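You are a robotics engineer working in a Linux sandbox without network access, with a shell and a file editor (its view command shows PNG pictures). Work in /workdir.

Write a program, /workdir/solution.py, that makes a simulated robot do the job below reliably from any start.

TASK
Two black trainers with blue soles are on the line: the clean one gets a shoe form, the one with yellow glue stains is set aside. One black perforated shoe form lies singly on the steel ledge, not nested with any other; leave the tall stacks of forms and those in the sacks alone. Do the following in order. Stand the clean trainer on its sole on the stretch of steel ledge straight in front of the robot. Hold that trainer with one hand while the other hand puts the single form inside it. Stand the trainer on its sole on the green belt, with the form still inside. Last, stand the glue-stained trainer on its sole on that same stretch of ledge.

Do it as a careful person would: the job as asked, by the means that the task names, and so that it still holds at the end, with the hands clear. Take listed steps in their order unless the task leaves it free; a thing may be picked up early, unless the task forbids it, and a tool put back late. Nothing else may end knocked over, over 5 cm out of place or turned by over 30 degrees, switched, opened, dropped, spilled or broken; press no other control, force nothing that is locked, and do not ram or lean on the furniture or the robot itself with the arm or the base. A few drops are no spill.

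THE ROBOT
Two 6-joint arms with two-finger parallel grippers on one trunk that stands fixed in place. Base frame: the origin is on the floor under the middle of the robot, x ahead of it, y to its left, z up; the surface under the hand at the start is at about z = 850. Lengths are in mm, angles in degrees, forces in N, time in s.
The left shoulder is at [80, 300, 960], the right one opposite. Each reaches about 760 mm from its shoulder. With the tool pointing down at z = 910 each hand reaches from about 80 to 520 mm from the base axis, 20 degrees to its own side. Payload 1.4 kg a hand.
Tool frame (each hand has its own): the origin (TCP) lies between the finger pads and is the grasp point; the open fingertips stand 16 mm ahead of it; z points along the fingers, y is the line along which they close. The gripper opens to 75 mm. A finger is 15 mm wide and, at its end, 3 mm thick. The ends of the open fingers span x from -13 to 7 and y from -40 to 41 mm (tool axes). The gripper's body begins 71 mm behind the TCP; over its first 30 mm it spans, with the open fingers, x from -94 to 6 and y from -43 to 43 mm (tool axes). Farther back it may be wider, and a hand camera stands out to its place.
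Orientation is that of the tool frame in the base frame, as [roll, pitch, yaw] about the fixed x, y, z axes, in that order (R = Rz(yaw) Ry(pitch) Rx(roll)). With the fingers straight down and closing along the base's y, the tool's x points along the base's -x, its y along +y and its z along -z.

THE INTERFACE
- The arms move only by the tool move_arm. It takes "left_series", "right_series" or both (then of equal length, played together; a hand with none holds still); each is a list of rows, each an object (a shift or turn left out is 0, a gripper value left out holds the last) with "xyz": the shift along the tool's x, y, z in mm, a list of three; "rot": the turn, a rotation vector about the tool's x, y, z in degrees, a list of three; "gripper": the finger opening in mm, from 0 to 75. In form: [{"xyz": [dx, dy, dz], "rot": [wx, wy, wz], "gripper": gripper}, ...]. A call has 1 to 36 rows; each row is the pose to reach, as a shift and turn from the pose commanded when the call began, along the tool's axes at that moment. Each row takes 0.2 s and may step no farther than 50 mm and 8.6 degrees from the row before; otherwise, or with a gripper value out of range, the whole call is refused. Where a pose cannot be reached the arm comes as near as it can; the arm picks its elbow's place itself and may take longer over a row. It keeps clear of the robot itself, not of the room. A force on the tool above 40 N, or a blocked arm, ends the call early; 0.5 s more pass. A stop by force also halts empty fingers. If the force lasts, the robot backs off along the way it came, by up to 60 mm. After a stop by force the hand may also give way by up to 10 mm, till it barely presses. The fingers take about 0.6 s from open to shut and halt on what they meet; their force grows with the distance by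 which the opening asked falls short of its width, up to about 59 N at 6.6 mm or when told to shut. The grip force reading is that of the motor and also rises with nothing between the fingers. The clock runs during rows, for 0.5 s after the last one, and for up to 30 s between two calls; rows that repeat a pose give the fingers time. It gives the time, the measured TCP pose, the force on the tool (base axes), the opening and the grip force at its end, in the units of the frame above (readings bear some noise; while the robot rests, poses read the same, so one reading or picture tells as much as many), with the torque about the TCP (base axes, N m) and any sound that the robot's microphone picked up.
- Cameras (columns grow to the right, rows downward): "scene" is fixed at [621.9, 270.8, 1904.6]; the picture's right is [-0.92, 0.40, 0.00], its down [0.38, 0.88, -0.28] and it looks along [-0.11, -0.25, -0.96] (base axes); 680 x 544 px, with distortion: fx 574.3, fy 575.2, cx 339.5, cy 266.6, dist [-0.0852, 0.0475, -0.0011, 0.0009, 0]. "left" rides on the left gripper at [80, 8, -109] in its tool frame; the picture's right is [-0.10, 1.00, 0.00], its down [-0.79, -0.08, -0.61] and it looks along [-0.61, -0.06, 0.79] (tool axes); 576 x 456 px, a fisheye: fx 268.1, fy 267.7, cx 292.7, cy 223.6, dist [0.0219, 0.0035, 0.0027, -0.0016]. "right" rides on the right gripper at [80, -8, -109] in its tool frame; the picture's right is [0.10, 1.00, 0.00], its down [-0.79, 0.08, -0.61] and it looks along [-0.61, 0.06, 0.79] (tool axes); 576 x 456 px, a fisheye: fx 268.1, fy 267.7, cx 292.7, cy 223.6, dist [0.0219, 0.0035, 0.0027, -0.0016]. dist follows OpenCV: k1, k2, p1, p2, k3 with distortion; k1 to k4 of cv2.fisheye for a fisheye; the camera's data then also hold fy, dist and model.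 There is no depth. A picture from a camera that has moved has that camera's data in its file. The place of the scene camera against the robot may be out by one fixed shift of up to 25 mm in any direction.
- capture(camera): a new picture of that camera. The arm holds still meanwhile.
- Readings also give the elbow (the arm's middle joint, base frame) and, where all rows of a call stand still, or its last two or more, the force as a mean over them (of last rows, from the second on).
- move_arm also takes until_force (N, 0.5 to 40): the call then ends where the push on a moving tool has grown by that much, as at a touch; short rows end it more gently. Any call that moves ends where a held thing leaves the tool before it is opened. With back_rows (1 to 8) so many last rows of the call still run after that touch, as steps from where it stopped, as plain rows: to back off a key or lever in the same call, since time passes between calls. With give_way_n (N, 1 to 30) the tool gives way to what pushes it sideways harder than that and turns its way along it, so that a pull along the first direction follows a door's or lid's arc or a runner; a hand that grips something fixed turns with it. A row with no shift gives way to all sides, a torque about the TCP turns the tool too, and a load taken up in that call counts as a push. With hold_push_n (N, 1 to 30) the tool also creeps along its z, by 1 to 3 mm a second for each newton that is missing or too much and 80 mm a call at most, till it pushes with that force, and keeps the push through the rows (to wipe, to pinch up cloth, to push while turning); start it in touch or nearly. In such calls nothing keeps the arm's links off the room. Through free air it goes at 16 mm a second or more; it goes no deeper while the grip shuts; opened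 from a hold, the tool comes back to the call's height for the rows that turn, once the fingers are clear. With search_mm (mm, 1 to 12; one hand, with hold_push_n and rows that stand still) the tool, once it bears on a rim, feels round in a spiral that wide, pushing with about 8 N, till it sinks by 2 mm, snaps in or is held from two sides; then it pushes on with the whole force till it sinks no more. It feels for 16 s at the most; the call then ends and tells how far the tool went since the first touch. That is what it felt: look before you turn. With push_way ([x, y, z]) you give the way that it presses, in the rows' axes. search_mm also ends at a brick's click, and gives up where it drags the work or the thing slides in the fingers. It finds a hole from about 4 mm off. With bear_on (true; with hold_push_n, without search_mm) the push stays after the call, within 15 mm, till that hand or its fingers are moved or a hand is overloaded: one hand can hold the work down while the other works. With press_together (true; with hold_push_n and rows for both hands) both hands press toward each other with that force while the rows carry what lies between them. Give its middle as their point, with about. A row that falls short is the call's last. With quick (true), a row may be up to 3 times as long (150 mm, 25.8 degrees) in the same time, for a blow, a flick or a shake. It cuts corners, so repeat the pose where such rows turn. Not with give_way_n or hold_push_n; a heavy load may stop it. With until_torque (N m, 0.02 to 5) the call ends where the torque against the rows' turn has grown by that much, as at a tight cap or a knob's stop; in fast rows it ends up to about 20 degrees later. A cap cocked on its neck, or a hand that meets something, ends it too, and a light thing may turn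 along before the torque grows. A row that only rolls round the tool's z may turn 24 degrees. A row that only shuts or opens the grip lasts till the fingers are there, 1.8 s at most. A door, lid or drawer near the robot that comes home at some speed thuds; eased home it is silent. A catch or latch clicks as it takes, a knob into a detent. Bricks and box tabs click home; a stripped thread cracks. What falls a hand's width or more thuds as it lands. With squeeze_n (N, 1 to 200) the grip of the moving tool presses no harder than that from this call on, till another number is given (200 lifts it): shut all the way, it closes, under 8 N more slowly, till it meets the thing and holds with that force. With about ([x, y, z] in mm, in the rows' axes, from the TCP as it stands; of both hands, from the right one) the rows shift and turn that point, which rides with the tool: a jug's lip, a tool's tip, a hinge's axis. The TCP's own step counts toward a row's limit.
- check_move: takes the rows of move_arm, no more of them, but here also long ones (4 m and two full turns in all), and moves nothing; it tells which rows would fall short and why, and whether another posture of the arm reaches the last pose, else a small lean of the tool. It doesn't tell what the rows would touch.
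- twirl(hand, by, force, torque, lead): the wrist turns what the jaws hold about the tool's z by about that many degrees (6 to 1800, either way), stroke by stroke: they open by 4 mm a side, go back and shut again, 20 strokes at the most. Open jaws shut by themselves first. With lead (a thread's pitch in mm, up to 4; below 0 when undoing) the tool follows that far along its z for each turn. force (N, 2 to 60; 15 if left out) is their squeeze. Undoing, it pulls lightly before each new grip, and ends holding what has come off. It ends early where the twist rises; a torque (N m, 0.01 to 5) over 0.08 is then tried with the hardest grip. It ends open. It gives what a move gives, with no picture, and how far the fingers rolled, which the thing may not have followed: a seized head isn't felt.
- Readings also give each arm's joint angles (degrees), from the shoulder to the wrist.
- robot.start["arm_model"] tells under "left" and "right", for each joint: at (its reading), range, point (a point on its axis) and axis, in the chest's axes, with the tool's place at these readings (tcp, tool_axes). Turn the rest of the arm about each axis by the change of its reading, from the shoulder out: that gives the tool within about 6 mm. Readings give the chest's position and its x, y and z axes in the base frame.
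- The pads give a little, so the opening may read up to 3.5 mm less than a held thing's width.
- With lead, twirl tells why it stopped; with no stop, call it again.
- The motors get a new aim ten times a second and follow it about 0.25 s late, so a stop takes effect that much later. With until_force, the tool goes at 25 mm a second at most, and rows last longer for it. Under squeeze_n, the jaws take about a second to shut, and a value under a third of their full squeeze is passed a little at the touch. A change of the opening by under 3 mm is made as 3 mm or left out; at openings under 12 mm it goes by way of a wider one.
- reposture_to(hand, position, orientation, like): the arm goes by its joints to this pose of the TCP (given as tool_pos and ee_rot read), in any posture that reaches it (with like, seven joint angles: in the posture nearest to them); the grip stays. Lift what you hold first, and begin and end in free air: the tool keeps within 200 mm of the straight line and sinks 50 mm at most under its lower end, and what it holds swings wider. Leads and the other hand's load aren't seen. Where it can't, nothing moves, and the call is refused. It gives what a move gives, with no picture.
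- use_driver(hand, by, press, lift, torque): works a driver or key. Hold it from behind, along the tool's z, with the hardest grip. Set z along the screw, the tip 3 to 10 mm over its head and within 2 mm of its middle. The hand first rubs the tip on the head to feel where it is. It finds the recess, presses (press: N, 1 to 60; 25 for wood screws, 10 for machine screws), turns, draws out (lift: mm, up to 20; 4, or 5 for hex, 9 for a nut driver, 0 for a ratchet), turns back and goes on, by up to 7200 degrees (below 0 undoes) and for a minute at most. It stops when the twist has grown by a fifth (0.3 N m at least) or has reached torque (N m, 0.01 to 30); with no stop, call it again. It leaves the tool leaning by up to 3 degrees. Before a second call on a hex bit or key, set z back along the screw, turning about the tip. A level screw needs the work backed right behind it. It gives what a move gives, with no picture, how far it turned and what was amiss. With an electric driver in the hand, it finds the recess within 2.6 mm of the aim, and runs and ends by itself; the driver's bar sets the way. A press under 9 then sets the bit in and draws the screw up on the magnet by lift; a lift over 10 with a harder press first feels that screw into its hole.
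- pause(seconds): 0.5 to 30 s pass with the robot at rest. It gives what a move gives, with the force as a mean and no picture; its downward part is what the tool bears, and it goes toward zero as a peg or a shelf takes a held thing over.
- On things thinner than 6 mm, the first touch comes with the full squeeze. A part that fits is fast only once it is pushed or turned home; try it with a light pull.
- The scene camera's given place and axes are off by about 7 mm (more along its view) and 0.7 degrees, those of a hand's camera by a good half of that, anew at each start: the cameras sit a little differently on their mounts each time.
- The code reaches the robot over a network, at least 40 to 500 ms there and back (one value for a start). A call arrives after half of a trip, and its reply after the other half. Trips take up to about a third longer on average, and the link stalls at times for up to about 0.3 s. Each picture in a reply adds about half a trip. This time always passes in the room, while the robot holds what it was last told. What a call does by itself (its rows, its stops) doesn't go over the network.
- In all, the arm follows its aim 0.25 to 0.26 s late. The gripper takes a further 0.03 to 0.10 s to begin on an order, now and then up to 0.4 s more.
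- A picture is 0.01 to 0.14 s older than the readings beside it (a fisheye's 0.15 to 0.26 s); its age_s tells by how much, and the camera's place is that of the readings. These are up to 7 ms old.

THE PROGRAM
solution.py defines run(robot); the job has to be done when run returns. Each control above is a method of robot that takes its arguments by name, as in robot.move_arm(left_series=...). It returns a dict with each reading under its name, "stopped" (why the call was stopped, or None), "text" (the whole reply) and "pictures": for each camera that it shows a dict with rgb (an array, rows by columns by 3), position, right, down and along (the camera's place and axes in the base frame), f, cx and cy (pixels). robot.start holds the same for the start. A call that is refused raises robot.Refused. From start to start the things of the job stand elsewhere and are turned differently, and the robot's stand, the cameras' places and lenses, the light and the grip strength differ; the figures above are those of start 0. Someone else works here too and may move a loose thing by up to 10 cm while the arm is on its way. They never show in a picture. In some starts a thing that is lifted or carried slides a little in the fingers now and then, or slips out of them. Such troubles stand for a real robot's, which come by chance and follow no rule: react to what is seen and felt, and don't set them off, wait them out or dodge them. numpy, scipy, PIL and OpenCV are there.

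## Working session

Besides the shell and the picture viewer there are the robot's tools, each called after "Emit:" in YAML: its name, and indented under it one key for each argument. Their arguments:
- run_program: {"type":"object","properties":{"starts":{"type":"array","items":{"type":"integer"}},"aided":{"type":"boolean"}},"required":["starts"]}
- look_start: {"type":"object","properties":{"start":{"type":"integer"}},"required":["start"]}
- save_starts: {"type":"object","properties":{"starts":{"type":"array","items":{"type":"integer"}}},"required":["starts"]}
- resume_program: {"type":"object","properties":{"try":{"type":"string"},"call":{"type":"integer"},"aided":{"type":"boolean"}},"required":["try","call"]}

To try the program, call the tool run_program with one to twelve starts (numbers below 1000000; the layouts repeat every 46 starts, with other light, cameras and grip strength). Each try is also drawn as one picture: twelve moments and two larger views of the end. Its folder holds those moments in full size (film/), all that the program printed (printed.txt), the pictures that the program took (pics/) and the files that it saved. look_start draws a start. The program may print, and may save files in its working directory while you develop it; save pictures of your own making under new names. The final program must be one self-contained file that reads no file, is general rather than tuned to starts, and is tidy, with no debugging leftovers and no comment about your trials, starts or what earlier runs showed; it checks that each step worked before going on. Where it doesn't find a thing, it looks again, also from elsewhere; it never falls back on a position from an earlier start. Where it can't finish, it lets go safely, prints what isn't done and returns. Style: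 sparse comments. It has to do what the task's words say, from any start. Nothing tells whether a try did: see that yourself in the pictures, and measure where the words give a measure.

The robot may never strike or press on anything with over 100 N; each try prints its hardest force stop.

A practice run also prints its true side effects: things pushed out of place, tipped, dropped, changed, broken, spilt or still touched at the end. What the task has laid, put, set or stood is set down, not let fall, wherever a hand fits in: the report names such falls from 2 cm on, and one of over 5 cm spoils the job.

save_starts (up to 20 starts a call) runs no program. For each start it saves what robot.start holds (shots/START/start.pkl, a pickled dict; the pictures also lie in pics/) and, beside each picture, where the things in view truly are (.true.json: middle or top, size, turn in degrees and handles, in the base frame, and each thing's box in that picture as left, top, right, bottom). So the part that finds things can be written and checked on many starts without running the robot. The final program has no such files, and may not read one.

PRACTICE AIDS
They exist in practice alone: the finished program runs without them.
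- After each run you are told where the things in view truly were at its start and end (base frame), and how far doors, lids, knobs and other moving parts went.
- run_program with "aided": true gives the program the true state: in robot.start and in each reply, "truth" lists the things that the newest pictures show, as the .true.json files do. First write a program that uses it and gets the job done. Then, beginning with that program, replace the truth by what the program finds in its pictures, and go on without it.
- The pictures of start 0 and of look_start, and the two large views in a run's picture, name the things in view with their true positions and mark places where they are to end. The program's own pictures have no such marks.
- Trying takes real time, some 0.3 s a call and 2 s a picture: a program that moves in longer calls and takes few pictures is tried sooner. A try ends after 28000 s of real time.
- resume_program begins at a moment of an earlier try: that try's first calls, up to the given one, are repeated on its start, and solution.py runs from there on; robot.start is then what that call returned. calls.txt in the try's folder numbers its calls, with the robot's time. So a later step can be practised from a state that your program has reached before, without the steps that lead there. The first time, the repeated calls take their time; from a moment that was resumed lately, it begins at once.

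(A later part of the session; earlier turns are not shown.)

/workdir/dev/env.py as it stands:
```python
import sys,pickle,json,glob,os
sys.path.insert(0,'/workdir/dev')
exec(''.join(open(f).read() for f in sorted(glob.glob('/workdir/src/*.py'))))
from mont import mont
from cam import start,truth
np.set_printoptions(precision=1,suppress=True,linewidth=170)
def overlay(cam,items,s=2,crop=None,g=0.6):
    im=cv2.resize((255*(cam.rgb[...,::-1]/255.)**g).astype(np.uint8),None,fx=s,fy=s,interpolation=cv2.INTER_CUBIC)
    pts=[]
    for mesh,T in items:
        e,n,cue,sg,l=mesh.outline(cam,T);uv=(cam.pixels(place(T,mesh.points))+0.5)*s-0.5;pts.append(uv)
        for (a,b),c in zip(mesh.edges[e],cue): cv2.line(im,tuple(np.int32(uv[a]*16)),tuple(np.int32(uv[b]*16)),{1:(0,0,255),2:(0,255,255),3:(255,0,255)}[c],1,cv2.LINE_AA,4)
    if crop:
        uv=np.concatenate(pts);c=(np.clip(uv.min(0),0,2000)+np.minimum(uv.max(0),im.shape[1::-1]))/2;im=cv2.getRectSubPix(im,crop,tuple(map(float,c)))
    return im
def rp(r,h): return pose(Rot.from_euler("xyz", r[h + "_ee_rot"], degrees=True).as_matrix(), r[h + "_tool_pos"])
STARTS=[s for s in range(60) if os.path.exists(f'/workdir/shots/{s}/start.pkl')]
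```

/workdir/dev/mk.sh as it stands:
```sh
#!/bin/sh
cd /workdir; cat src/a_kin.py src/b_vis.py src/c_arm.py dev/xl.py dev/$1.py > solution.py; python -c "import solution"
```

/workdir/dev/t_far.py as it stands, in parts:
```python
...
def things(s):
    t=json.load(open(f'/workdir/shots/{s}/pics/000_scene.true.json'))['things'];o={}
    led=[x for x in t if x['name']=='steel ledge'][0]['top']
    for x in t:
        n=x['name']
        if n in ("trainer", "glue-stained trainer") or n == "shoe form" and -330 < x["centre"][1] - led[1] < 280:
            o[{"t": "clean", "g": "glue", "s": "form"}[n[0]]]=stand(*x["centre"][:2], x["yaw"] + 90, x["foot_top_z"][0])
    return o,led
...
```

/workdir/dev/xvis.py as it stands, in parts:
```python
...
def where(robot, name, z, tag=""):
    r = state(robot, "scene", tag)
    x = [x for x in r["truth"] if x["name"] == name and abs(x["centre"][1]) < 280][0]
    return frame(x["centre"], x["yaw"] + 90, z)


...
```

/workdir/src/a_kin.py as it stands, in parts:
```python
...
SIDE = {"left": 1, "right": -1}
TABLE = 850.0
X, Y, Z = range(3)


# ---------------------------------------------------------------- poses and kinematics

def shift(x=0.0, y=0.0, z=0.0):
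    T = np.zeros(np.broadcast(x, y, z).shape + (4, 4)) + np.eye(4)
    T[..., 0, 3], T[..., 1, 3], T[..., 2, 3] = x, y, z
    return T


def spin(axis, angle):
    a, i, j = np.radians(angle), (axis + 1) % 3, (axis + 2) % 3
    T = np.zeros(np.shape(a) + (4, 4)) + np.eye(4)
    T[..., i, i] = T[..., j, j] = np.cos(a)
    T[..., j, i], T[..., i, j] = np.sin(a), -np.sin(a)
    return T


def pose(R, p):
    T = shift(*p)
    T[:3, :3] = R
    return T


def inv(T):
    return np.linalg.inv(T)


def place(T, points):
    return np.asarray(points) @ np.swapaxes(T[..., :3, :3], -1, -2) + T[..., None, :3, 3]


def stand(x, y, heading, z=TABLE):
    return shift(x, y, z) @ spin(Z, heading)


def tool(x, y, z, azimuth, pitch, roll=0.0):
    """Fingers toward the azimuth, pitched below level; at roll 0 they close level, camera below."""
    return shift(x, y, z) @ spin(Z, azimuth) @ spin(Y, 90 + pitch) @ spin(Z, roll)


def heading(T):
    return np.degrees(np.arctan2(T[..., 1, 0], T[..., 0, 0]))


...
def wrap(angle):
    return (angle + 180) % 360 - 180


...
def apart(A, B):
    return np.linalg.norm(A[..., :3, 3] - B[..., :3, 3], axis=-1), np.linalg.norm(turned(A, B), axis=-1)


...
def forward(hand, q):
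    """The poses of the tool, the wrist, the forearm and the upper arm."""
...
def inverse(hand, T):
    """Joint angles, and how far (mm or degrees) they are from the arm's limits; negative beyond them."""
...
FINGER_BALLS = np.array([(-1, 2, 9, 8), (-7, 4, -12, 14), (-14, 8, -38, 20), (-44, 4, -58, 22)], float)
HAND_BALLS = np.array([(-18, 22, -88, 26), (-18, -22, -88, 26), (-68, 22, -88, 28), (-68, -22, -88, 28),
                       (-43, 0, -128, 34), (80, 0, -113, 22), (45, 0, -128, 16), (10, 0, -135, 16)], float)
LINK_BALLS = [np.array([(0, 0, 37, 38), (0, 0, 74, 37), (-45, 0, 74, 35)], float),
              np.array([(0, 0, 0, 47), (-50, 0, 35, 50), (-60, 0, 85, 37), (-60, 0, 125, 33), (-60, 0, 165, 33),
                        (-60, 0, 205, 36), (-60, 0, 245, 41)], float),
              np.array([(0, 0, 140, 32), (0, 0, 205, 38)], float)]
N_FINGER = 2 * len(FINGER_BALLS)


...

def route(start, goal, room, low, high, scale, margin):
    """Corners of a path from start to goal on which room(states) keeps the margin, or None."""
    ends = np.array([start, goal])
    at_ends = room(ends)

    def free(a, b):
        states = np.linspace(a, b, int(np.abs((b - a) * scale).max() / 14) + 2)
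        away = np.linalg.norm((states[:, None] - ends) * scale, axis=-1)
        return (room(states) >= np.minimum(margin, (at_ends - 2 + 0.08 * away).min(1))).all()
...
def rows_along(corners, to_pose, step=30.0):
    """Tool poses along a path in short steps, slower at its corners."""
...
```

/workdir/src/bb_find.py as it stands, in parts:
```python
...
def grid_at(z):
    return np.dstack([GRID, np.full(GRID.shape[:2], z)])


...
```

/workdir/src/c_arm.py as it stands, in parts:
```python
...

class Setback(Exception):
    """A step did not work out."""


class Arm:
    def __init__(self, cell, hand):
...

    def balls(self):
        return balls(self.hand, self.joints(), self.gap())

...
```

```bash
cd /workdir; python - <<'E'
s=open('src/a_kin.py').read()
a=s.index('def balls(');b=s.index('def route(')
s=s[:a]+'''def balls(hand, q, gap, load=np.zeros((0, 4))):
    """Centres and radii of balls that cover the arm, those of the fingers and their load first."""
    finger = FINGER_BALLS + [0, gap / 2, 0, 0]
    groups = [np.r_[finger, finger * [1, -1, 1, 1], load, HAND_BALLS], *LINK_BALLS]
    centres = [place(T, group[:, :3]) for T, group in zip(forward(hand, q), groups)]
    return np.concatenate(centres, -2), np.concatenate(groups)[:, 3]


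def between(one, other):
    (a, a_radii), (b, b_radii) = one, other
    squares = (a * a).sum(-1)[..., None] + (b * b).sum(-1)[..., None, :] - 2 * a @ np.swapaxes(b, -1, -2)
    return (np.sqrt(np.maximum(squares, 0)) - a_radii[:, None] - b_radii).min((-1, -2))


def distance_to(blocks, T, points):
    """Distance to a thing at T. Each of its upright blocks is (back, front, radius, top) along its x."""
    x, y, z = np.moveaxis(place(inv(T), points), -1, 0)
    nearest = np.inf
    for back, front, radius, top in blocks:
        side, over = np.sqrt((x - np.clip(x, back, front))**2 + y * y) - radius, z - top
        outside = np.sqrt(np.maximum(side, 0)**2 + np.maximum(over, 0)**2)
        nearest = np.minimum(nearest, outside + np.minimum(np.maximum(side, over), 0))
    return nearest


'''+s[b:]
s=s.replace("N_FINGER = 2 * len(FINGER_BALLS)\n","ARM_BALLS = len(HAND_BALLS) + sum(map(len, LINK_BALLS))\n")
open('src/a_kin.py','w').write(s)
E
cat > src/bc_plan.py <<'E'


# ---------------------------------------------------------------- planning

TRAINER_BLOCKS = [(-124, -120, 10, 112), (-96, -92, 32, 98), (-82, 40, 46, 86), (40, 86, 46, 68)]
BLOCKS = {"clean": TRAINER_BLOCKS, "stained": TRAINER_BLOCKS, "form": [(-36, 30, 34, 40)]}
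TRAINER_BALLS = np.array([(x, 0, 45, 46) for x in (-86, -43, 0, 43, 86)], float)
BODY = {"clean": TRAINER_BALLS, "stained": TRAINER_BALLS,
        "form": np.array([(-42, 0, 16, 32), (-8, 0, 12, 35), (30, 0, 8, 33)], float)}
SHELF = [(-380, 380, 110, 50)], stand(25, 0, 90)


class Grasp:
    """A way to take a thing: the tool's pose in the thing's frame and the poses that lead there."""

    def __init__(self, kind, T, cost, approach):
        self.kind, self.T, self.cost = kind, T, cost
        self.opening, self.squeeze, self.gaps, self.lift = {
            "wall": (34, 200, (2, 14), 30), "form": (75, 25, (58, 71), 22),
            "tab": (40, 200, (7, 21), 8), "dial": (42, 25, (17, 28), 6)}[kind]
        self.carries = kind in ("wall", "form")
        level = np.radians(heading(T @ spin(Y, -90) @ shift()) if T[2, 2] > -0.9 else 0)
        way = np.array([np.cos(level), np.sin(level), 0]) * (T[2, 2] > -0.9)
        self.poses = np.array([shift(*(up * np.eye(3)[Z] - back * way)) @ T for back, up in approach] + [T])


def wall_grasp(y, azimuth, pitch):
    return Grasp("wall", tool(-46 if azimuth else -52, y, 63, azimuth, pitch), 1.0, [(25, 56), (0, 38)])


def tab_grasp(azimuth, pitch):
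    askew = abs(azimuth) > 40
    T = tool(-125, 0, 105 if askew else 102, azimuth, pitch) @ shift(z=-7)
    return Grasp("tab", T, 1.0 + abs(azimuth) / 60 + 2 * askew, [(60, 18), (22, 8)])


def dial_grasp(azimuth, pitch):
    T = tool(48.8, 0, 83, azimuth, pitch) @ shift(z=-np.interp(pitch, [10, 25], [8, 2]))
    return Grasp("dial", T, 1.6 + abs(wrap(azimuth - 180)) / 200, [(60, 28), (16, 18)])


def form_grasp(x, azimuth, pitch):
    T = tool(x, 0, 1 + 4 * max(np.cos(np.radians(pitch)), 0), azimuth, pitch) @ shift(z=-16)
    return Grasp("form", T, 1.0 + abs(pitch - 90) / 150, [(0, 55), (0, 22)])


def nose(x, z, slope):
    """The form's pose in the trainer's frame, by the place of its tip and its slope."""
    return shift(x, 0, z) @ spin(Y, slope) @ shift(-62.5)


TRAINER_GRASPS = ([wall_grasp(y, 0, pitch) for y in (-37, 37) for pitch in (45, 55, 68, 82, 98)]
                  + [wall_grasp(y, 180, pitch) for y in (-37, 37) for pitch in (53, 65, 80)]
                  + [tab_grasp(azimuth, pitch) for azimuth in (-30, -15, 0, 15, 30) for pitch in (10, 22)]
                  + [tab_grasp(azimuth, 4) for azimuth in (-90, -80, -70, 70, 80, 90)]
                  + [dial_grasp(azimuth, pitch) for azimuth in range(75, 286, 10) for pitch in (11, 16, 25)])
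FORM_GRASPS = [form_grasp(-10, azimuth, pitch) for azimuth in (0, 180) for pitch in (52, 65, 80, 95, 110)]
GRASPS = {"clean": TRAINER_GRASPS, "stained": TRAINER_GRASPS, "form": FORM_GRASPS}
HOLDS = [Grasp("tab", tool(-133, 0, 101, azimuth, pitch), abs(azimuth) / 30, [(45, 14), (22, 6)])
         for azimuth in (-12, 0, 12) for pitch in (10, 22)]
FILLS = [form_grasp(-20, 180, pitch) for pitch in (90, 100, 110)]
# The tip goes down behind the tongue, lifts it, and goes on under it.
INSERTION = np.array([nose(*step) for step in [
    (-38, 108, 52), (-38, 58, 51), (-28, 35, 47), (-12, 33, 43), (-2, 60, 40), (10, 66, 40), (22, 32, 42), (38, 26, 40)]])


def toll(slack, room):
    return np.where((slack > 0.3) & (room > 3), 2 * np.exp(-np.abs(slack) / 7) + 4 * np.exp(-np.abs(room) / 9), np.inf)


class World:
    """Where the things, the ledge and the stacks are, and which moves they leave open."""

    def __init__(self, things, ledge, stacks):
        self.things, self.ledge = things, ledge
        self.to_stacks = cv2.distanceTransform(1 - stacks, cv2.DIST_L2, 5) * CELL - CELL / 2
        y, taken = GRID[0, :, 1], np.r_[1, stacks.any(0)[1:-1], 1] > 0
        ends = zip(y[taken], y[taken][1:])
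        self.right, self.left = min(((a, b) for a, b in ends if b - a > 350), key=lambda end: abs(sum(end)))
        self.failed = {}

    def clearance(self, points, skip=()):
        i, j = np.moveaxis(np.clip(np.round((points[..., :2] - GRID[0, 0]) / CELL).astype(int), 0,
                                   np.array(GRID.shape[:2]) - 1), -1, 0)
        nearest = np.minimum(self.to_stacks[i, j], distance_to(*SHELF, points))
        for name, T in self.things.items():
            if name not in skip:
                nearest = np.minimum(nearest, distance_to(BLOCKS[name], T, points))
        return nearest

    def room(self, arm_balls, skip=()):
        """Free space round an arm. Above the table, which is known best, less of it is asked for."""
        centres, radii = arm_balls
        above = (centres[..., 2] - TABLE - radii)[..., -ARM_BALLS:]
        return np.minimum((self.clearance(centres, skip) - radii).min(-1), 2 * above.min(-1) + 18)

    def berth(self, name, P, skip=()):
        """Free space round a thing at the poses P."""
        centres = place(P, BODY[name][:, :3])
        return (self.clearance(centres, [name, *skip]) - BODY[name][:, 3]).min(-1)

    def within(self, name, P, near, far):
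        """How far a thing keeps inside these bounds in x, and between the stacks."""
        x, y, _ = np.moveaxis(place(P, BODY[name][:, :3]), -1, 0)
        return (np.minimum.reduce([x - near, far - x, y - self.right, self.left - y]) - BODY[name][:, 3]).min(-1)

    def on_ledge(self, name, P):
        return self.within(name, P, self.ledge - 125, self.ledge + 125)

    def on_belt(self, name, P):
        return self.within(name, P, self.ledge + 140, self.ledge + 680)

    def placements(self, name, skip=()):
        x = np.arange(self.ledge - 80, self.ledge + 90 if name == "form" else 790, 20)
        P = stand(*np.meshgrid(x, np.arange(self.right, self.left, 30), np.arange(0, 360, 15))).reshape(-1, 4, 4)
        P = P[self.within(name, P, self.ledge - 130, np.inf) > 22]
        return P[self.berth(name, P, skip) > 25]

    def strain(self, hand, poses, gap, skip):
        """The cost of going through each series of tool poses; infinite where the arm can't."""
        q, slack = inverse(hand, poses)
        slack, room = slack.min(-1), np.zeros(len(poses))
        room[slack > 0] = self.room(balls(hand, q[slack > 0][:, [0, -1]], gap), skip).min(-1)
        return toll(slack, room)

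    def use(self, hand, grasp, name, P, skip=()):
        return self.strain(hand, P[:, None] @ grasp.poses, grasp.opening, [name, *skip])

    def way(self, hand, name, G, start, goal, lift):
        """Tool poses that take a thing held at G from start to goal, low over the table, or None."""
        to_thing = lambda s: stand(*np.moveaxis(s, -1, 0))

        def room(states):
            P = to_thing(states)
            q, slack = inverse(hand, P @ G)
            space = np.minimum(self.room(balls(hand, q, 30), [name]), self.berth(name, P))
            return np.where(slack > 0.1, np.minimum(space, 8 + 2 * slack), -99)

        first, last = (np.array([*T[:2, 3], heading(T), TABLE + up]) for T, up in zip((start, goal), lift))
        turn = wrap(last[2] - first[2])
        for last[2] in first[2] + turn, first[2] + turn - 360 * np.sign(turn):
            q = inverse(hand, to_thing(np.linspace(first, last, 30)) @ G)[0]
            if np.abs(np.diff(q[:, 5])).max() < 90:
                high = TABLE + (75 if lift[0] else lift[1])
                corners = route(first, last, room, [self.ledge - 120, self.right, -720, TABLE + lift[0]],
                                [900, self.left, 720, high], np.array([1, 1, 2.2, 3]), 18)
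                return corners and rows_along(corners, lambda s: to_thing(s) @ G, 26 if lift[0] else 13)

    def next_move(self, name, P, value):
        """The first move of the cheapest way to bring a thing to one of the poses P, given what each is worth."""
        now = self.things[name]
        pairs = list(product(SIDE, GRASPS[name]))
        costs = {(hand, grasp): self.use(hand, grasp, name, P) for hand, grasp in pairs if grasp.carries}
        for _ in range(2):
            value = np.minimum.reduce([value] + [grasp.cost + c + (c + value).min() for (_, grasp), c in costs.items()])
        value = np.minimum(value, 12 + np.linalg.norm(P[:, :2, 3] - [self.ledge, 0], axis=1) / 50)
        distance, turn = apart(now, P)
        firsts = [(grasp.cost + self.use(hand, grasp, name, now[None])[0] + self.failed.get((name, hand, grasp.kind), 0),
                   hand, grasp) for hand, grasp in pairs]
        options = []
        for first, hand, grasp in sorted(firsts, key=lambda option: option[0])[:12]:
            if first < np.inf:
                if grasp.carries:
                    total = costs[hand, grasp] + distance / 2000 + turn / 600
                else:
                    total = np.where(turn < (50 if grasp.kind == "dial" else 100), distance / 400 + turn / 120, np.inf)
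                    total[total < 2] += self.use(hand, grasp, name, P[total < 2])
                    total[distance > 320] = np.inf
                total = np.where((distance > 15) | (turn > 12), first + total + value, np.inf)
                options += [(total[i], hand, grasp, P[i]) for i in np.argsort(total)[[0, 1, 6]] if total[i] < np.inf]
        for total, hand, grasp, goal in sorted(options, key=lambda option: option[0])[:12]:
            if self.way(hand, name, grasp.T, now, goal, (grasp.lift * grasp.carries, grasp.lift)):
                self.total = total
                return hand, grasp, goal
        raise Setback(f"found no way to move the {name}")

    def setups(self, S):
        """For each choice of the filling hand and its grasp: the cost at each station S, and the hold to use."""
        skip = ["clean", "form"]
        for hand, holder in ("left", "right"), ("right", "left"):
            holds = np.array([hold.cost + self.use(holder, hold, "clean", S, skip) for hold in HOLDS])
            holding = balls(holder, inverse(holder, S @ np.array([hold.T for hold in HOLDS])[holds.argmin(0)])[0], 14)
            for fill in FILLS:
                poses = S[:, None] @ INSERTION[[0, 2, 5, 7]] @ fill.T
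                cost = holds.min(0) + self.strain(hand, poses, 70, skip)
                cost += toll(99, between(balls(hand, inverse(hand, poses[:, 1])[0], 70), holding) + 25)
                yield hand, fill, cost, holds.argmin(0), holding

    def fetching(self, hand, fill, F, S, holding):
        """The cost of taking the form at F while the trainer is held at S; one of the two is a single pose."""
        cost = self.use(hand, fill, "form", F, ["clean"])
        centres, radii = balls(hand, inverse(hand, F @ fill.T)[0], 75, np.c_[place(inv(fill.T), BODY["form"][:, :3]), BODY["form"][:, 3]])
        room = np.minimum((distance_to(TRAINER_BLOCKS, S, centres) - radii).min(-1), between((centres, radii), holding))
        return cost + toll(99, room - 12)

    def stations(self, name, skip=()):
        """Places for a trainer on the ledge, and their cost: straight ahead and well inside is best."""
        S = self.placements(name, skip)
        return S[self.on_ledge(name, S) > 15]

    def off_centre(self, name, S):
        y = S[:, 1, 3]
        inside = np.minimum(y - self.right - 40, self.left - y)
        return np.abs(y) / 500 + 3 * np.exp(-np.maximum(inside - 130, 0) / 25) + np.exp(-self.on_ledge(name, S) / 10)

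    def staging(self):
        """What is to be moved next before the form can be put in, or the hands' parts if all is ready."""
        here, form = self.things["clean"], self.things["form"]
        S, F = self.stations("clean", ["form"]), self.placements("form", ["clean"])
        F = F[self.on_ledge("form", F) > 22]
        handy = np.minimum.reduce([self.use(hand, grasp, "clean", S, ["form"])
                                   for hand, grasp in product(SIDE, TRAINER_GRASPS) if grasp.carries])
        S, extra = S[handy < np.inf], handy[handy < np.inf] + 1.5
        if self.on_ledge("clean", here) > -5:
            S, extra = np.r_[S, [here]], np.r_[extra, 0]
        extra += self.off_centre("clean", S)
        ready, by_trainer, by_form = (np.inf,), np.full(len(S), np.inf), np.full(len(F), np.inf)
        for hand, fill, cost, hold, (centres, radii) in self.setups(S):
            cost += extra + self.failed.get(("form", hand, "fill"), 0)
            total = cost + self.fetching(hand, fill, form[None], S, (centres, radii))
            by_trainer = np.minimum(by_trainer, total)
            if (S[-1] == here).all() and total[-1] < ready[0]:
                ready = total[-1], hand, fill, HOLDS[hold[-1]]
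            for i in np.argsort(cost)[[0, 3]]:
                if cost[i] < np.inf:
                    by_form = np.minimum(by_form, cost[i] + self.fetching(hand, fill, F, S[i], (centres[i], radii)))
        self.info = ready[0], by_trainer.min(), by_form.min() + 1.5
        if ready[0] <= min(by_trainer.min(), by_form.min() + 1.5) + 0.5 and ready[0] < np.inf:
            return None, ready[1:]
        if by_trainer.min() < by_form.min() + 1.5:
            return "clean", self.toward("clean", S, by_trainer)
        free = self.berth("form", F) > 25
        return "form", self.toward("form", F[free], by_form[free])

    def toward(self, name, goals, value):
        if not (value < np.inf).any():
            raise Setback(f"found no place for the {name}")
        P = self.placements(name)
        return self.next_move(name, np.r_[goals, P], np.r_[value - value.min(), np.full(len(P), np.inf)])

    def to_belt(self):
        P = self.placements("clean")
        P = P[self.on_belt("clean", P) > 20]
        crowding = 3 * np.exp(-self.berth("clean", P) / 50)
        return self.toward("clean", P, crowding + 2 * np.exp(-self.on_belt("clean", P) / 40))

    def to_ledge(self):
        S = self.stations("stained")
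        return self.toward("stained", S, 2 * self.off_centre("stained", S))
E
python - <<'E'
s=open('/workdir/src/c_arm.py').read()
s=s.replace('''class Setback(Exception):
    """A step did not work out."""


''','')
open('/workdir/src/c_arm.py','w').write(s)
s=open('/workdir/src/a_kin.py').read()
s=s.replace('''X, Y, Z = range(3)
''','''X, Y, Z = range(3)


class Setback(Exception):
    """A step did not work out."""
''')
open('/workdir/src/a_kin.py','w').write(s)
E
cat > dev/t_plan.py <<'E'
exec(open('/workdir/dev/t_far.py').read().split("if __name__")[0])
import time
def world(s,bias=0):
    o,led=things(s);o['stained']=o.pop('glue');st=np.zeros(GRID.shape[:2],bool)
    for x,y,h in((6,346,12),(-3,-395,-10),(57,-507,10)): st|=distance_to([(-34,30,35,400)],stand(led[0]+x+bias,led[1]+y,h),grid_at(900))<0
    return World({k:shift(bias,0,TABLE-T[2,3])@T for k,T in o.items()},led[0]+bias,st.astype(np.uint8))
def desc(g):
    z=g.T[:3,2];return f'{g.kind}{np.degrees(np.arctan2(z[1],z[0])):.0f}/{np.degrees(np.arcsin(-z[2])):.0f}'
def fmt(T): return '%.0f,%.0f,%.0f'%(*T[:2,3],heading(T))
if __name__=='__main__':
  for s in eval(sys.argv[1]):
    if s not in STARTS: continue
    w=world(s);line=f'{s:2d}';t=time.time();rng=np.random.default_rng(s)
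    def do(name,m):
        global line
        hand,g,goal=m;line+=f' {name[0].upper()}{hand[0]}:{desc(g)}>{fmt(goal)}'+(f'[{w.total:.0f}]' if w.total>5 else '');w.things[name]=shift(*rng.normal(size=2)*5)@goal@spin(Z,rng.normal()*3)
    try:
        for i in range(8):
            name,m=w.staging()
            if not name: line+=f' FILL {m[0][0]} {desc(m[1])} {desc(m[2])} [{w.info[0]:.1f}]';break
            do(name,m)
        else: line+=' LOOP'
        del w.things['form']
        for i in range(4):
            if w.on_belt('clean',w.things['clean'])>5: break
            do('clean',w.to_belt())
        for i in range(4):
            if w.on_ledge('stained',w.things['stained'])>0: break
            do('stained',w.to_ledge())
    except Setback as e: line+=' FAIL '+str(e)
    print(line,'%.0fs'%(time.time()-t),flush=True)
E
export OMP_NUM_THREADS=1; (timeout 280 python dev/t_plan.py "range(0,3)" > /tmp/a.txt 2>&1 & timeout 280 python dev/t_plan.py "(14,15,25)" > /tmp/b.txt 2>&1; wait); cat /tmp/a.txt /tmp/b.txt
```

```text
 0 Fr:form0/52>490,-95,105 Cl:dial175/16>570,175,-165 Cl:wall180/53>450,55,-150 Cr:wall180/53>370,-35,-90 FILL r form-0/80 tab0/22 [1.9] Cl:wall0/45>730,235,-15 Sr:dial95/11>550,-95,-105 Sr:wall180/53>430,-5,-105 7s
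 1 Fr:form0/80>490,-225,90 Cr:tab0/22>650,15,0 Cl:wall0/45>370,-105,-90 FILL r form-0/80 tab12/22 [1.7] Cl:wall0/45>730,135,-15 Sr:wall0/45>430,-15,75 5s
 2 Fr:form0/80>490,-225,90 Cl:dial115/11>530,-15,-120[6] Cr:wall180/53>370,-105,-90 FILL r form-0/80 tab12/22 [1.3] Cl:wall0/45>730,135,-15 Sr:dial-135/25>430,-45,120 4s
14 Fl:form180/65>390,405,-135 Cl:dial135/16>530,285,-135 Cl:wall180/53>410,165,75 FILL l form180/90 tab-12/10 [4.3] Cr:wall0/45>450,165,30 Cl:wall0/45>730,375,30 Sl:dial-85/11>490,135,90[5] 6s
15 Fl:form180/65>490,305,-105 Cl:tab90/4>570,125,-150[7] Cl:wall180/53>370,155,90 FILL l form180/90 tab-12/22 [1.9] Cr:wall0/45>450,185,30 Cl:wall0/45>730,275,15 FAIL found no way to move the stained 6s
25 Fr:form0/80>540,-305,75 Cl:tab80/4>620,-35,-60[6] Cl:wall0/45>420,-155,-90 FILL r form-0/80 tab0/22 [2.1] Cl:wall0/45>480,-5,-60[13] Cl:tab15/22>780,55,-15 Sr:tab0/22>720,-215,0 Sr:wall0/45>480,-35,75 5s
```

```bash
cd /workdir; python - <<'E'
s=open('/workdir/src/bc_plan.py').read()
s=s.replace('''                    total = np.where(turn < (50 if grasp.kind == "dial" else 100), distance / 400 + turn / 120, np.inf)
                    total[total < 2] += self.use(hand, grasp, name, P[total < 2])
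                    total[distance > 320] = np.inf
''','''                    # The end that trails is not dragged up the step from the belt to the ledge.
                    trailing = place(np.r_[P, [now]], [(-60 * np.sign(grasp.T[0, 3]), 0, 0)])[:, 0, 0]
                    near = (trailing[:-1] > min(self.ledge + 165, trailing[-1] - 10)) & (distance < 320)
                    near &= turn < (50 if grasp.kind == "dial" else 100)
                    total = np.where(near, distance / 400 + turn / 120, np.inf)
                    total[near] += self.use(hand, grasp, name, P[near])
''')
open('/workdir/src/bc_plan.py','w').write(s)
E
export OMP_NUM_THREADS=1; (timeout 500 python dev/t_plan.py "range(0,23)" > /tmp/a.txt 2>&1 & timeout 500 python dev/t_plan.py "range(23,46)" > /tmp/b.txt 2>&1; wait); cat /tmp/a.txt /tmp/b.txt | sed 's/wall/w/g; s/form/f/g; s/>[-0-9]*,[-0-9]*,[-0-9]*//g' | cut -c1-200
```

```text
 0 Fr:f0/52 Cl:dial175/16 Cl:w180/53 Cr:w180/53 FILL r f-0/80 tab0/22 [1.9] Cl:w0/45 Sr:dial95/11 Sr:w180/53 7s
 1 Fr:f0/80 Cr:tab0/22 Cl:w0/45 FILL r f-0/80 tab12/22 [1.7] Cl:w0/45 Sr:w0/45 5s
 2 Fr:f0/80 Cl:dial115/11[7] Cl:w180/53 Cr:w180/53 FILL r f-0/80 tab12/22 [1.5] Cl:w0/45 Sr:dial-155/25 Sr:w180/53 7s
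 3 Fr:f0/65 Cl:dial-135/16 Cr:w180/53 FILL r f-0/80 tab0/22 [1.5] Cl:w0/45 Sr:dial-175/16 Sr:w180/53 6s
 4 Fl:f180/52 Cl:dial-75/16 Cl:w0/45 FILL r f-0/80 tab0/22 [2.2] Cl:w0/45 Sl:tab0/10 Sl:w0/45 6s
 5 Fr:f180/65 Cr:dial-175/16 Cr:w180/53 FILL r f180/90 tab0/22 [1.7] Cl:w0/45 Sr:dial145/25 Sr:w180/53 5s
 6 Fr:f180/65 Cl:dial-125/25 Cl:w180/53 Cr:w180/53 FILL r f180/90 tab12/10 [2.1] Cl:tab30/22 Sl:tab0/10 Sr:w0/45 6s
 7 Fr:f0/80 Cr:tab70/4[6] Cl:w0/45 FILL r f180/90 tab12/22 [1.7] Cr:w180/53[13] Cr:dial165/25 Sr:dial-115/16 Sr:w180/53 6s
 8 Fr:f-0/85 Cr:tab0/22 Cl:w0/45 FILL r f-0/80 tab12/22 [1.5] Cl:w0/45 Sr:dial-85/25 Sr:w0/45 5s
 9 Fl:f180/52 Fr:f-0/70 Cr:dial-145/16 Cr:w180/53 FILL r f-0/70 tab0/22 [1.6] Cl:w0/45 Sr:dial-175/16 Sr:w180/53 6s
10 Fr:f0/65 Cr:dial175/16 Cr:w180/53 FILL r f-0/80 tab12/22 [1.6] Cl:w0/45 Sr:tab0/22 Sr:w0/45 5s
11 Fr:f180/52 Cl:dial-115/11[8] Cl:w180/53 Cr:w180/53 FILL r f180/90 tab12/22 [1.4] Cl:w0/45 Sr:tab-30/22 Sr:w0/45 6s
12 Fl:f180/52 Cl:dial75/11 Cl:w0/45 FILL r f-0/70 tab0/22 [2.3] Cl:w0/45 Sr:dial135/16 Sr:w180/53 5s
13 Fl:f180/52 Cl:dial-145/25 Cl:w180/53 Cr:w180/53 FILL r f180/90 tab0/22 [2.8] Cl:w0/45 Sr:dial-175/25 Sr:w180/53 6s
14 Fl:f180/65 Cl:dial135/16 Cl:w180/53 FILL l f180/90 tab-12/10 [4.3] Cr:w0/45 Cl:w0/45 Sl:dial-85/11[6] Sl:w0/45 6s
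15 Fl:f180/65 Cl:tab90/4[8] Cl:w0/55 Cr:w0/45 Fl:f180/80 FILL l f180/90 tab-12/22 [1.5] Cr:w0/45 Cl:w0/45 FAIL found no way to move the stained 8s
16 Fl:f180/52 Cl:dial-175/16 Cl:w180/53 Cr:w180/53 FILL r f-0/80 tab0/22 [1.9] Cl:w0/45 Sr:dial135/16 Sr:w180/53 6s
17 Cl:tab-30/22 Cl:w0/45 FILL r f-0/70 tab0/22 [1.9] Cl:w0/45 Sr:dial-105/16 Sr:w180/53 5s
18 Cl:dial-155/16 Cl:w180/53 FILL l f180/90 tab-12/22 [3.1] Cr:tab-30/10 Sr:dial135/16 Sr:w180/53 5s
19 Fl:f0/65 Fr:f180/65 Cr:dial155/16 Cl:w180/53 Cr:w180/53 FILL r f180/90 tab0/22 [1.1] Cl:w0/45 Sr:w0/45 7s
20 Fr:f0/65 Cl:w0/45 FILL r f-0/80 tab12/22 [1.7] Cl:w0/45 Cr:w0/45 Sr:tab0/22 Sr:w0/45 5s
22 Fr:f0/65 Cl:dial-155/16 Cl:w180/53 Cr:w180/53 FILL r f-0/70 tab0/22 [2.9] Cl:w0/45 Sr:dial105/16 Sr:w180/53 7s
23 Fl:f180/52 Fr:f180/65 Cl:w0/45 FILL r f180/90 tab12/22 [1.4] Cl:w0/45 Sr:dial145/25 Sr:w180/53 5s
24 Fr:f180/65 Cl:dial-175/16 Cr:w180/53 FILL r f180/90 tab0/22 [1.8] Cl:w0/45 Cl:tab0/22 Sr:dial165/16 Sr:w180/53 7s
25 Fr:f0/80 Cl:tab80/4[6] Cl:w0/45 FILL r f-0/80 tab0/22 [2.1] Cl:w0/45[13] Cl:tab15/22 Sr:tab0/22 Sr:w0/45 5s
26 Fl:f180/52 Fl:f180/52 Cr:dial175/16 Cr:w180/53 FILL r f-0/70 tab0/22 [2.2] Cl:w0/45 Sr:dial105/16 Sr:w180/53 7s
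27 Fl:f180/52 Fl:f180/52 Cl:dial75/25 Cl:w0/45 FILL r f-0/70 tab0/22 [3.1] Cl:w0/45 Sr:w0/45 6s
28 Fl:f0/65 Fr:f-0/85 Cl:tab30/22 Cl:w0/45 FILL r f180/90 tab0/22 [2.1] Cl:w0/45[13] Cl:tab30/10 Sr:tab0/22 Sr:w0/45 6s
29 Fr:f0/52 Cl:dial-115/16 Cl:w180/53 Cr:w180/53 FILL r f-0/80 tab0/22 [1.9] Cl:w0/45 Sr:dial105/16 Sr:w180/53 6s
30 Fl:f180/70 Fr:f180/65 Cr:tab0/10 Cl:w0/45 FILL r f180/90 tab0/22 [1.4] Cl:w0/45 Sr:dial115/16 Sr:w180/53 6s
31 Fr:f180/65 Cl:dial-175/25 Cr:w180/53 FILL r f180/90 tab0/22 [1.7] Cl:w0/45 Sr:dial155/16 Sr:w180/53 5s
32 Fl:f180/65 Cl:tab0/22 Cr:w0/45 FILL l f180/90 tab0/22 [3.0] Cr:w0/45 Cl:w0/45 Sr:dial-165/11[6] Sl:w180/53 5s
33 Fl:f180/52 Fr:f-0/85 Cr:tab-30/22 Cl:w0/45 FILL r f180/90 tab0/22 [2.9] Cl:w0/45[13] Cr:dial155/16 Sr:dial105/25 Sr:w180/53 5s
34 Fl:f-0/85 Cl:tab0/22 Cr:w0/45 FILL l f180/90 tab0/22 [1.4] Cr:w0/45 Cl:w0/45 Sl:tab0/10 Sl:w0/45 5s
35 Fr:f0/80 Cl:tab0/22 Cl:w0/45 FILL r f180/90 tab0/22 [1.5] Cl:w0/45[13] Cl:tab30/22 Sr:dial-125/16 Sr:w180/53 6s
36 Fr:f180/52 Cl:dial-165/25 Cr:w180/53 FILL r f180/90 tab0/22 [1.5] Cl:w0/45 Sr:dial175/25 Sr:w180/53 5s
37 Cl:dial-165/16 Cl:w180/53 FILL l f180/90 tab-12/10 [2.7] Cr:w0/45 Cl:w0/45 Sl:tab30/10 Sl:w0/45 5s
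38 Fr:f180/65 Cl:dial-95/25 Cr:w0/45 Cl:w0/45 FILL r f180/90 tab0/22 [1.6] Cl:tab15/22 Sr:dial-135/25 Sr:w180/53 7s
39 Fr:f0/65 Cl:dial-75/11[6] Cr:w0/45 Cl:w0/45 FILL r f-0/80 tab12/22 [1.5] Cl:w0/45 Cr:w0/45 Sr:dial-175/16 Sr:w180/53 6s
40 Fl:f180/65 Fr:f180/65 Cl:dial-175/16 Cr:w180/53 FILL r f180/90 tab12/22 [2.0] Cl:w0/45 Cr:w0/45 Sr:tab0/22 Sr:w0/45 7s
41 Fl:f180/65 Fr:f180/52 Cl:dial-165/25 Cr:dial-175/25 Cr:w180/53 FILL r f180/90 tab0/22 [1.6] Cl:tab15/22 Sr:w0/45 7s
42 Fr:f0/52 Cl:dial175/16 Cr:w180/53 FILL r f-0/70 tab0/22 [1.7] Cl:w0/45 Sr:w0/45 5s
43 Fl:f180/52 Cl:tab15/10 Cl:w0/45 FILL r f-0/70 tab0/22 [2.7] Cl:w0/45 Sr:tab0/22 Sr:w0/45 6s
44 Cl:dial-175/16 Cl:w180/53 Cr:w0/45 Fl:f0/65 FILL l f180/90 tab-12/10 [1.4] Cr:w0/45 Cl:w0/45 Sl:tab15/22 Sl:w0/45 7s
45 Fl:f180/85 Cl:dial165/25 Cl:w180/53 FILL l f180/90 tab0/22 [2.2] Cr:w0/45 Cl:w0/45 Sl:tab0/22 Sl:w0/45 6s
```

```bash
cd /workdir; cat > /tmp/t.py <<'E'
exec(open('/workdir/dev/t_plan.py').read().split("if __name__=='__main__':\n  for s in eval")[0])
for s,k in ((15,'stained'),(15,'clean'),(11,'clean'),(2,'clean'),(37,'stained'),(32,'stained')):
  w=world(s);S=w.things[k];print(s,k,fmt(S),w.right,w.left,[fmt(T) for T in w.things.values()]);w.things={k:S};out=[]
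  for h,g in product(SIDE,TRAINER_GRASPS):
    q,sl=inverse(h,S@g.poses)
    if sl.min()>-6: out.append((min(sl.min(),w.room(balls(h,q,g.opening),[k]).min()),h[0],desc(g),sl.round(),w.room(balls(h,q,g.opening),[k]).round(),q[-1].round()))
  for o in sorted(out,key=lambda o:-o[0])[:4]: print('  ',*o[1:])
E
timeout 100 python /tmp/t.py
```

```text
15 stained 806,-101,-157 -205.0 455.0 ['824,233,-88', '476,169,-149', '806,-101,-157']
   r dial135/11 [36. 10.  2.] [21. -3. -9.] [ 24.  77.  24.   4. -45.  11.]
   r dial145/11 [52. 32. 21.] [ 14. -10. -18.] [ 22.  66.  47. -10. -33.   7.]
   r dial145/16 [51. 18.  9.] [  8. -10. -21.] [ 21.  70.  35.   4. -32.  10.]
   r dial155/11 [64. 47. 35.] [ -4. -18. -28.] [ 19.  62.  56. -16. -21.   4.]
15 clean 824,233,-88 -205.0 455.0 ['824,233,-88', '476,169,-149', '806,-101,-157']
   l tab90/4 [56. 36. 15.] [77. 57. 41.] [  5.  70.  41. -18.  -3.   0.]
   l tab80/4 [58. 30. 10.] [55. 57. 41.] [  8.  73.  36. -15. -16.   1.]
   l tab70/4 [48. 17. -1.] [30. 42. 41.] [ 10.  84.  14.  -3. -28.   2.]
11 clean 814,146,138 -405.0 255.0 ['814,146,138', '447,59,-75', '769,-146,53']
   l dial-115/11 [44. 15.  6.] [36. 13.  9.] [-18.  74.  31.  -1.  40.  -9.]
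   l dial-125/11 [57. 34. 23.] [26.  4. -2.] [-16.  66.  48. -11.  28.  -6.]
   l dial-125/16 [55. 21. 10.] [20.  4. -4.] [-15.  69.  37.   2.  27.  -8.]
   l dial-135/11 [64. 47. 34.] [  7.  -4. -14.] [-13.  62.  56. -16.  16.  -3.]
2 clean 813,119,-120 -405.0 255.0 ['813,119,-120', '370,-28,45', '713,-185,132']
   l dial105/11 [60. 19.  5.] [17.  9.  5.] [-18.  75.  30.  -4.   3.  -0.]
   l dial115/11 [53. 14.  1.] [35. 23. 18.] [-20.  80.  21.   1.  15.  -3.]
   l dial95/11 [57. 17.  4.] [-2. -6. -6.] [-15.  76.  27.  -2. -10.   2.]
   l dial85/11 [45.  7. -5.] [-24. -24. -21.] [-12.  83.  14.   5. -22.   5.]
37 stained 791,-93,-68 -205.0 455.0 ['799,249,180', '377,289,-68', '791,-93,-68']
   l tab30/10 [66. 39. 20.] [98. 78. 62.] [-18.  65.  46. -10. -20.   4.]
   l tab70/4 [54. 37. 20.] [77. 57. 41.] [-29.  68.  46. -19.  31.  -2.]
   r tab80/4 [57. 34. 15.] [35. 25. 20.] [ 29.  70.  41. -17. -17.   1.]
   r tab90/4 [55. 41. 20.] [18. 10.  5.] [ 26.  68.  46. -20.  -4.   0.]
32 stained 791,-95,151 -205.0 455.0 ['819,185,11', '504,339,-178', '791,-95,151']
   r dial-165/11 [44. 18.  9.] [38. 15.  9.] [ 27.  72.  35.  -3. -40.   9.]
   r dial-155/11 [57. 37. 26.] [26.  7. -3.] [ 25.  65.  50. -12. -28.   6.]
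   r dial-155/16 [58. 23. 13.] [22.  0. -3.] [ 24.  68.  40.   1. -27.   8.]
   r dial-165/16 [33.  5. -3.] [31. 15.  5.] [ 26.  80.  14.  17. -38.  13.]
```

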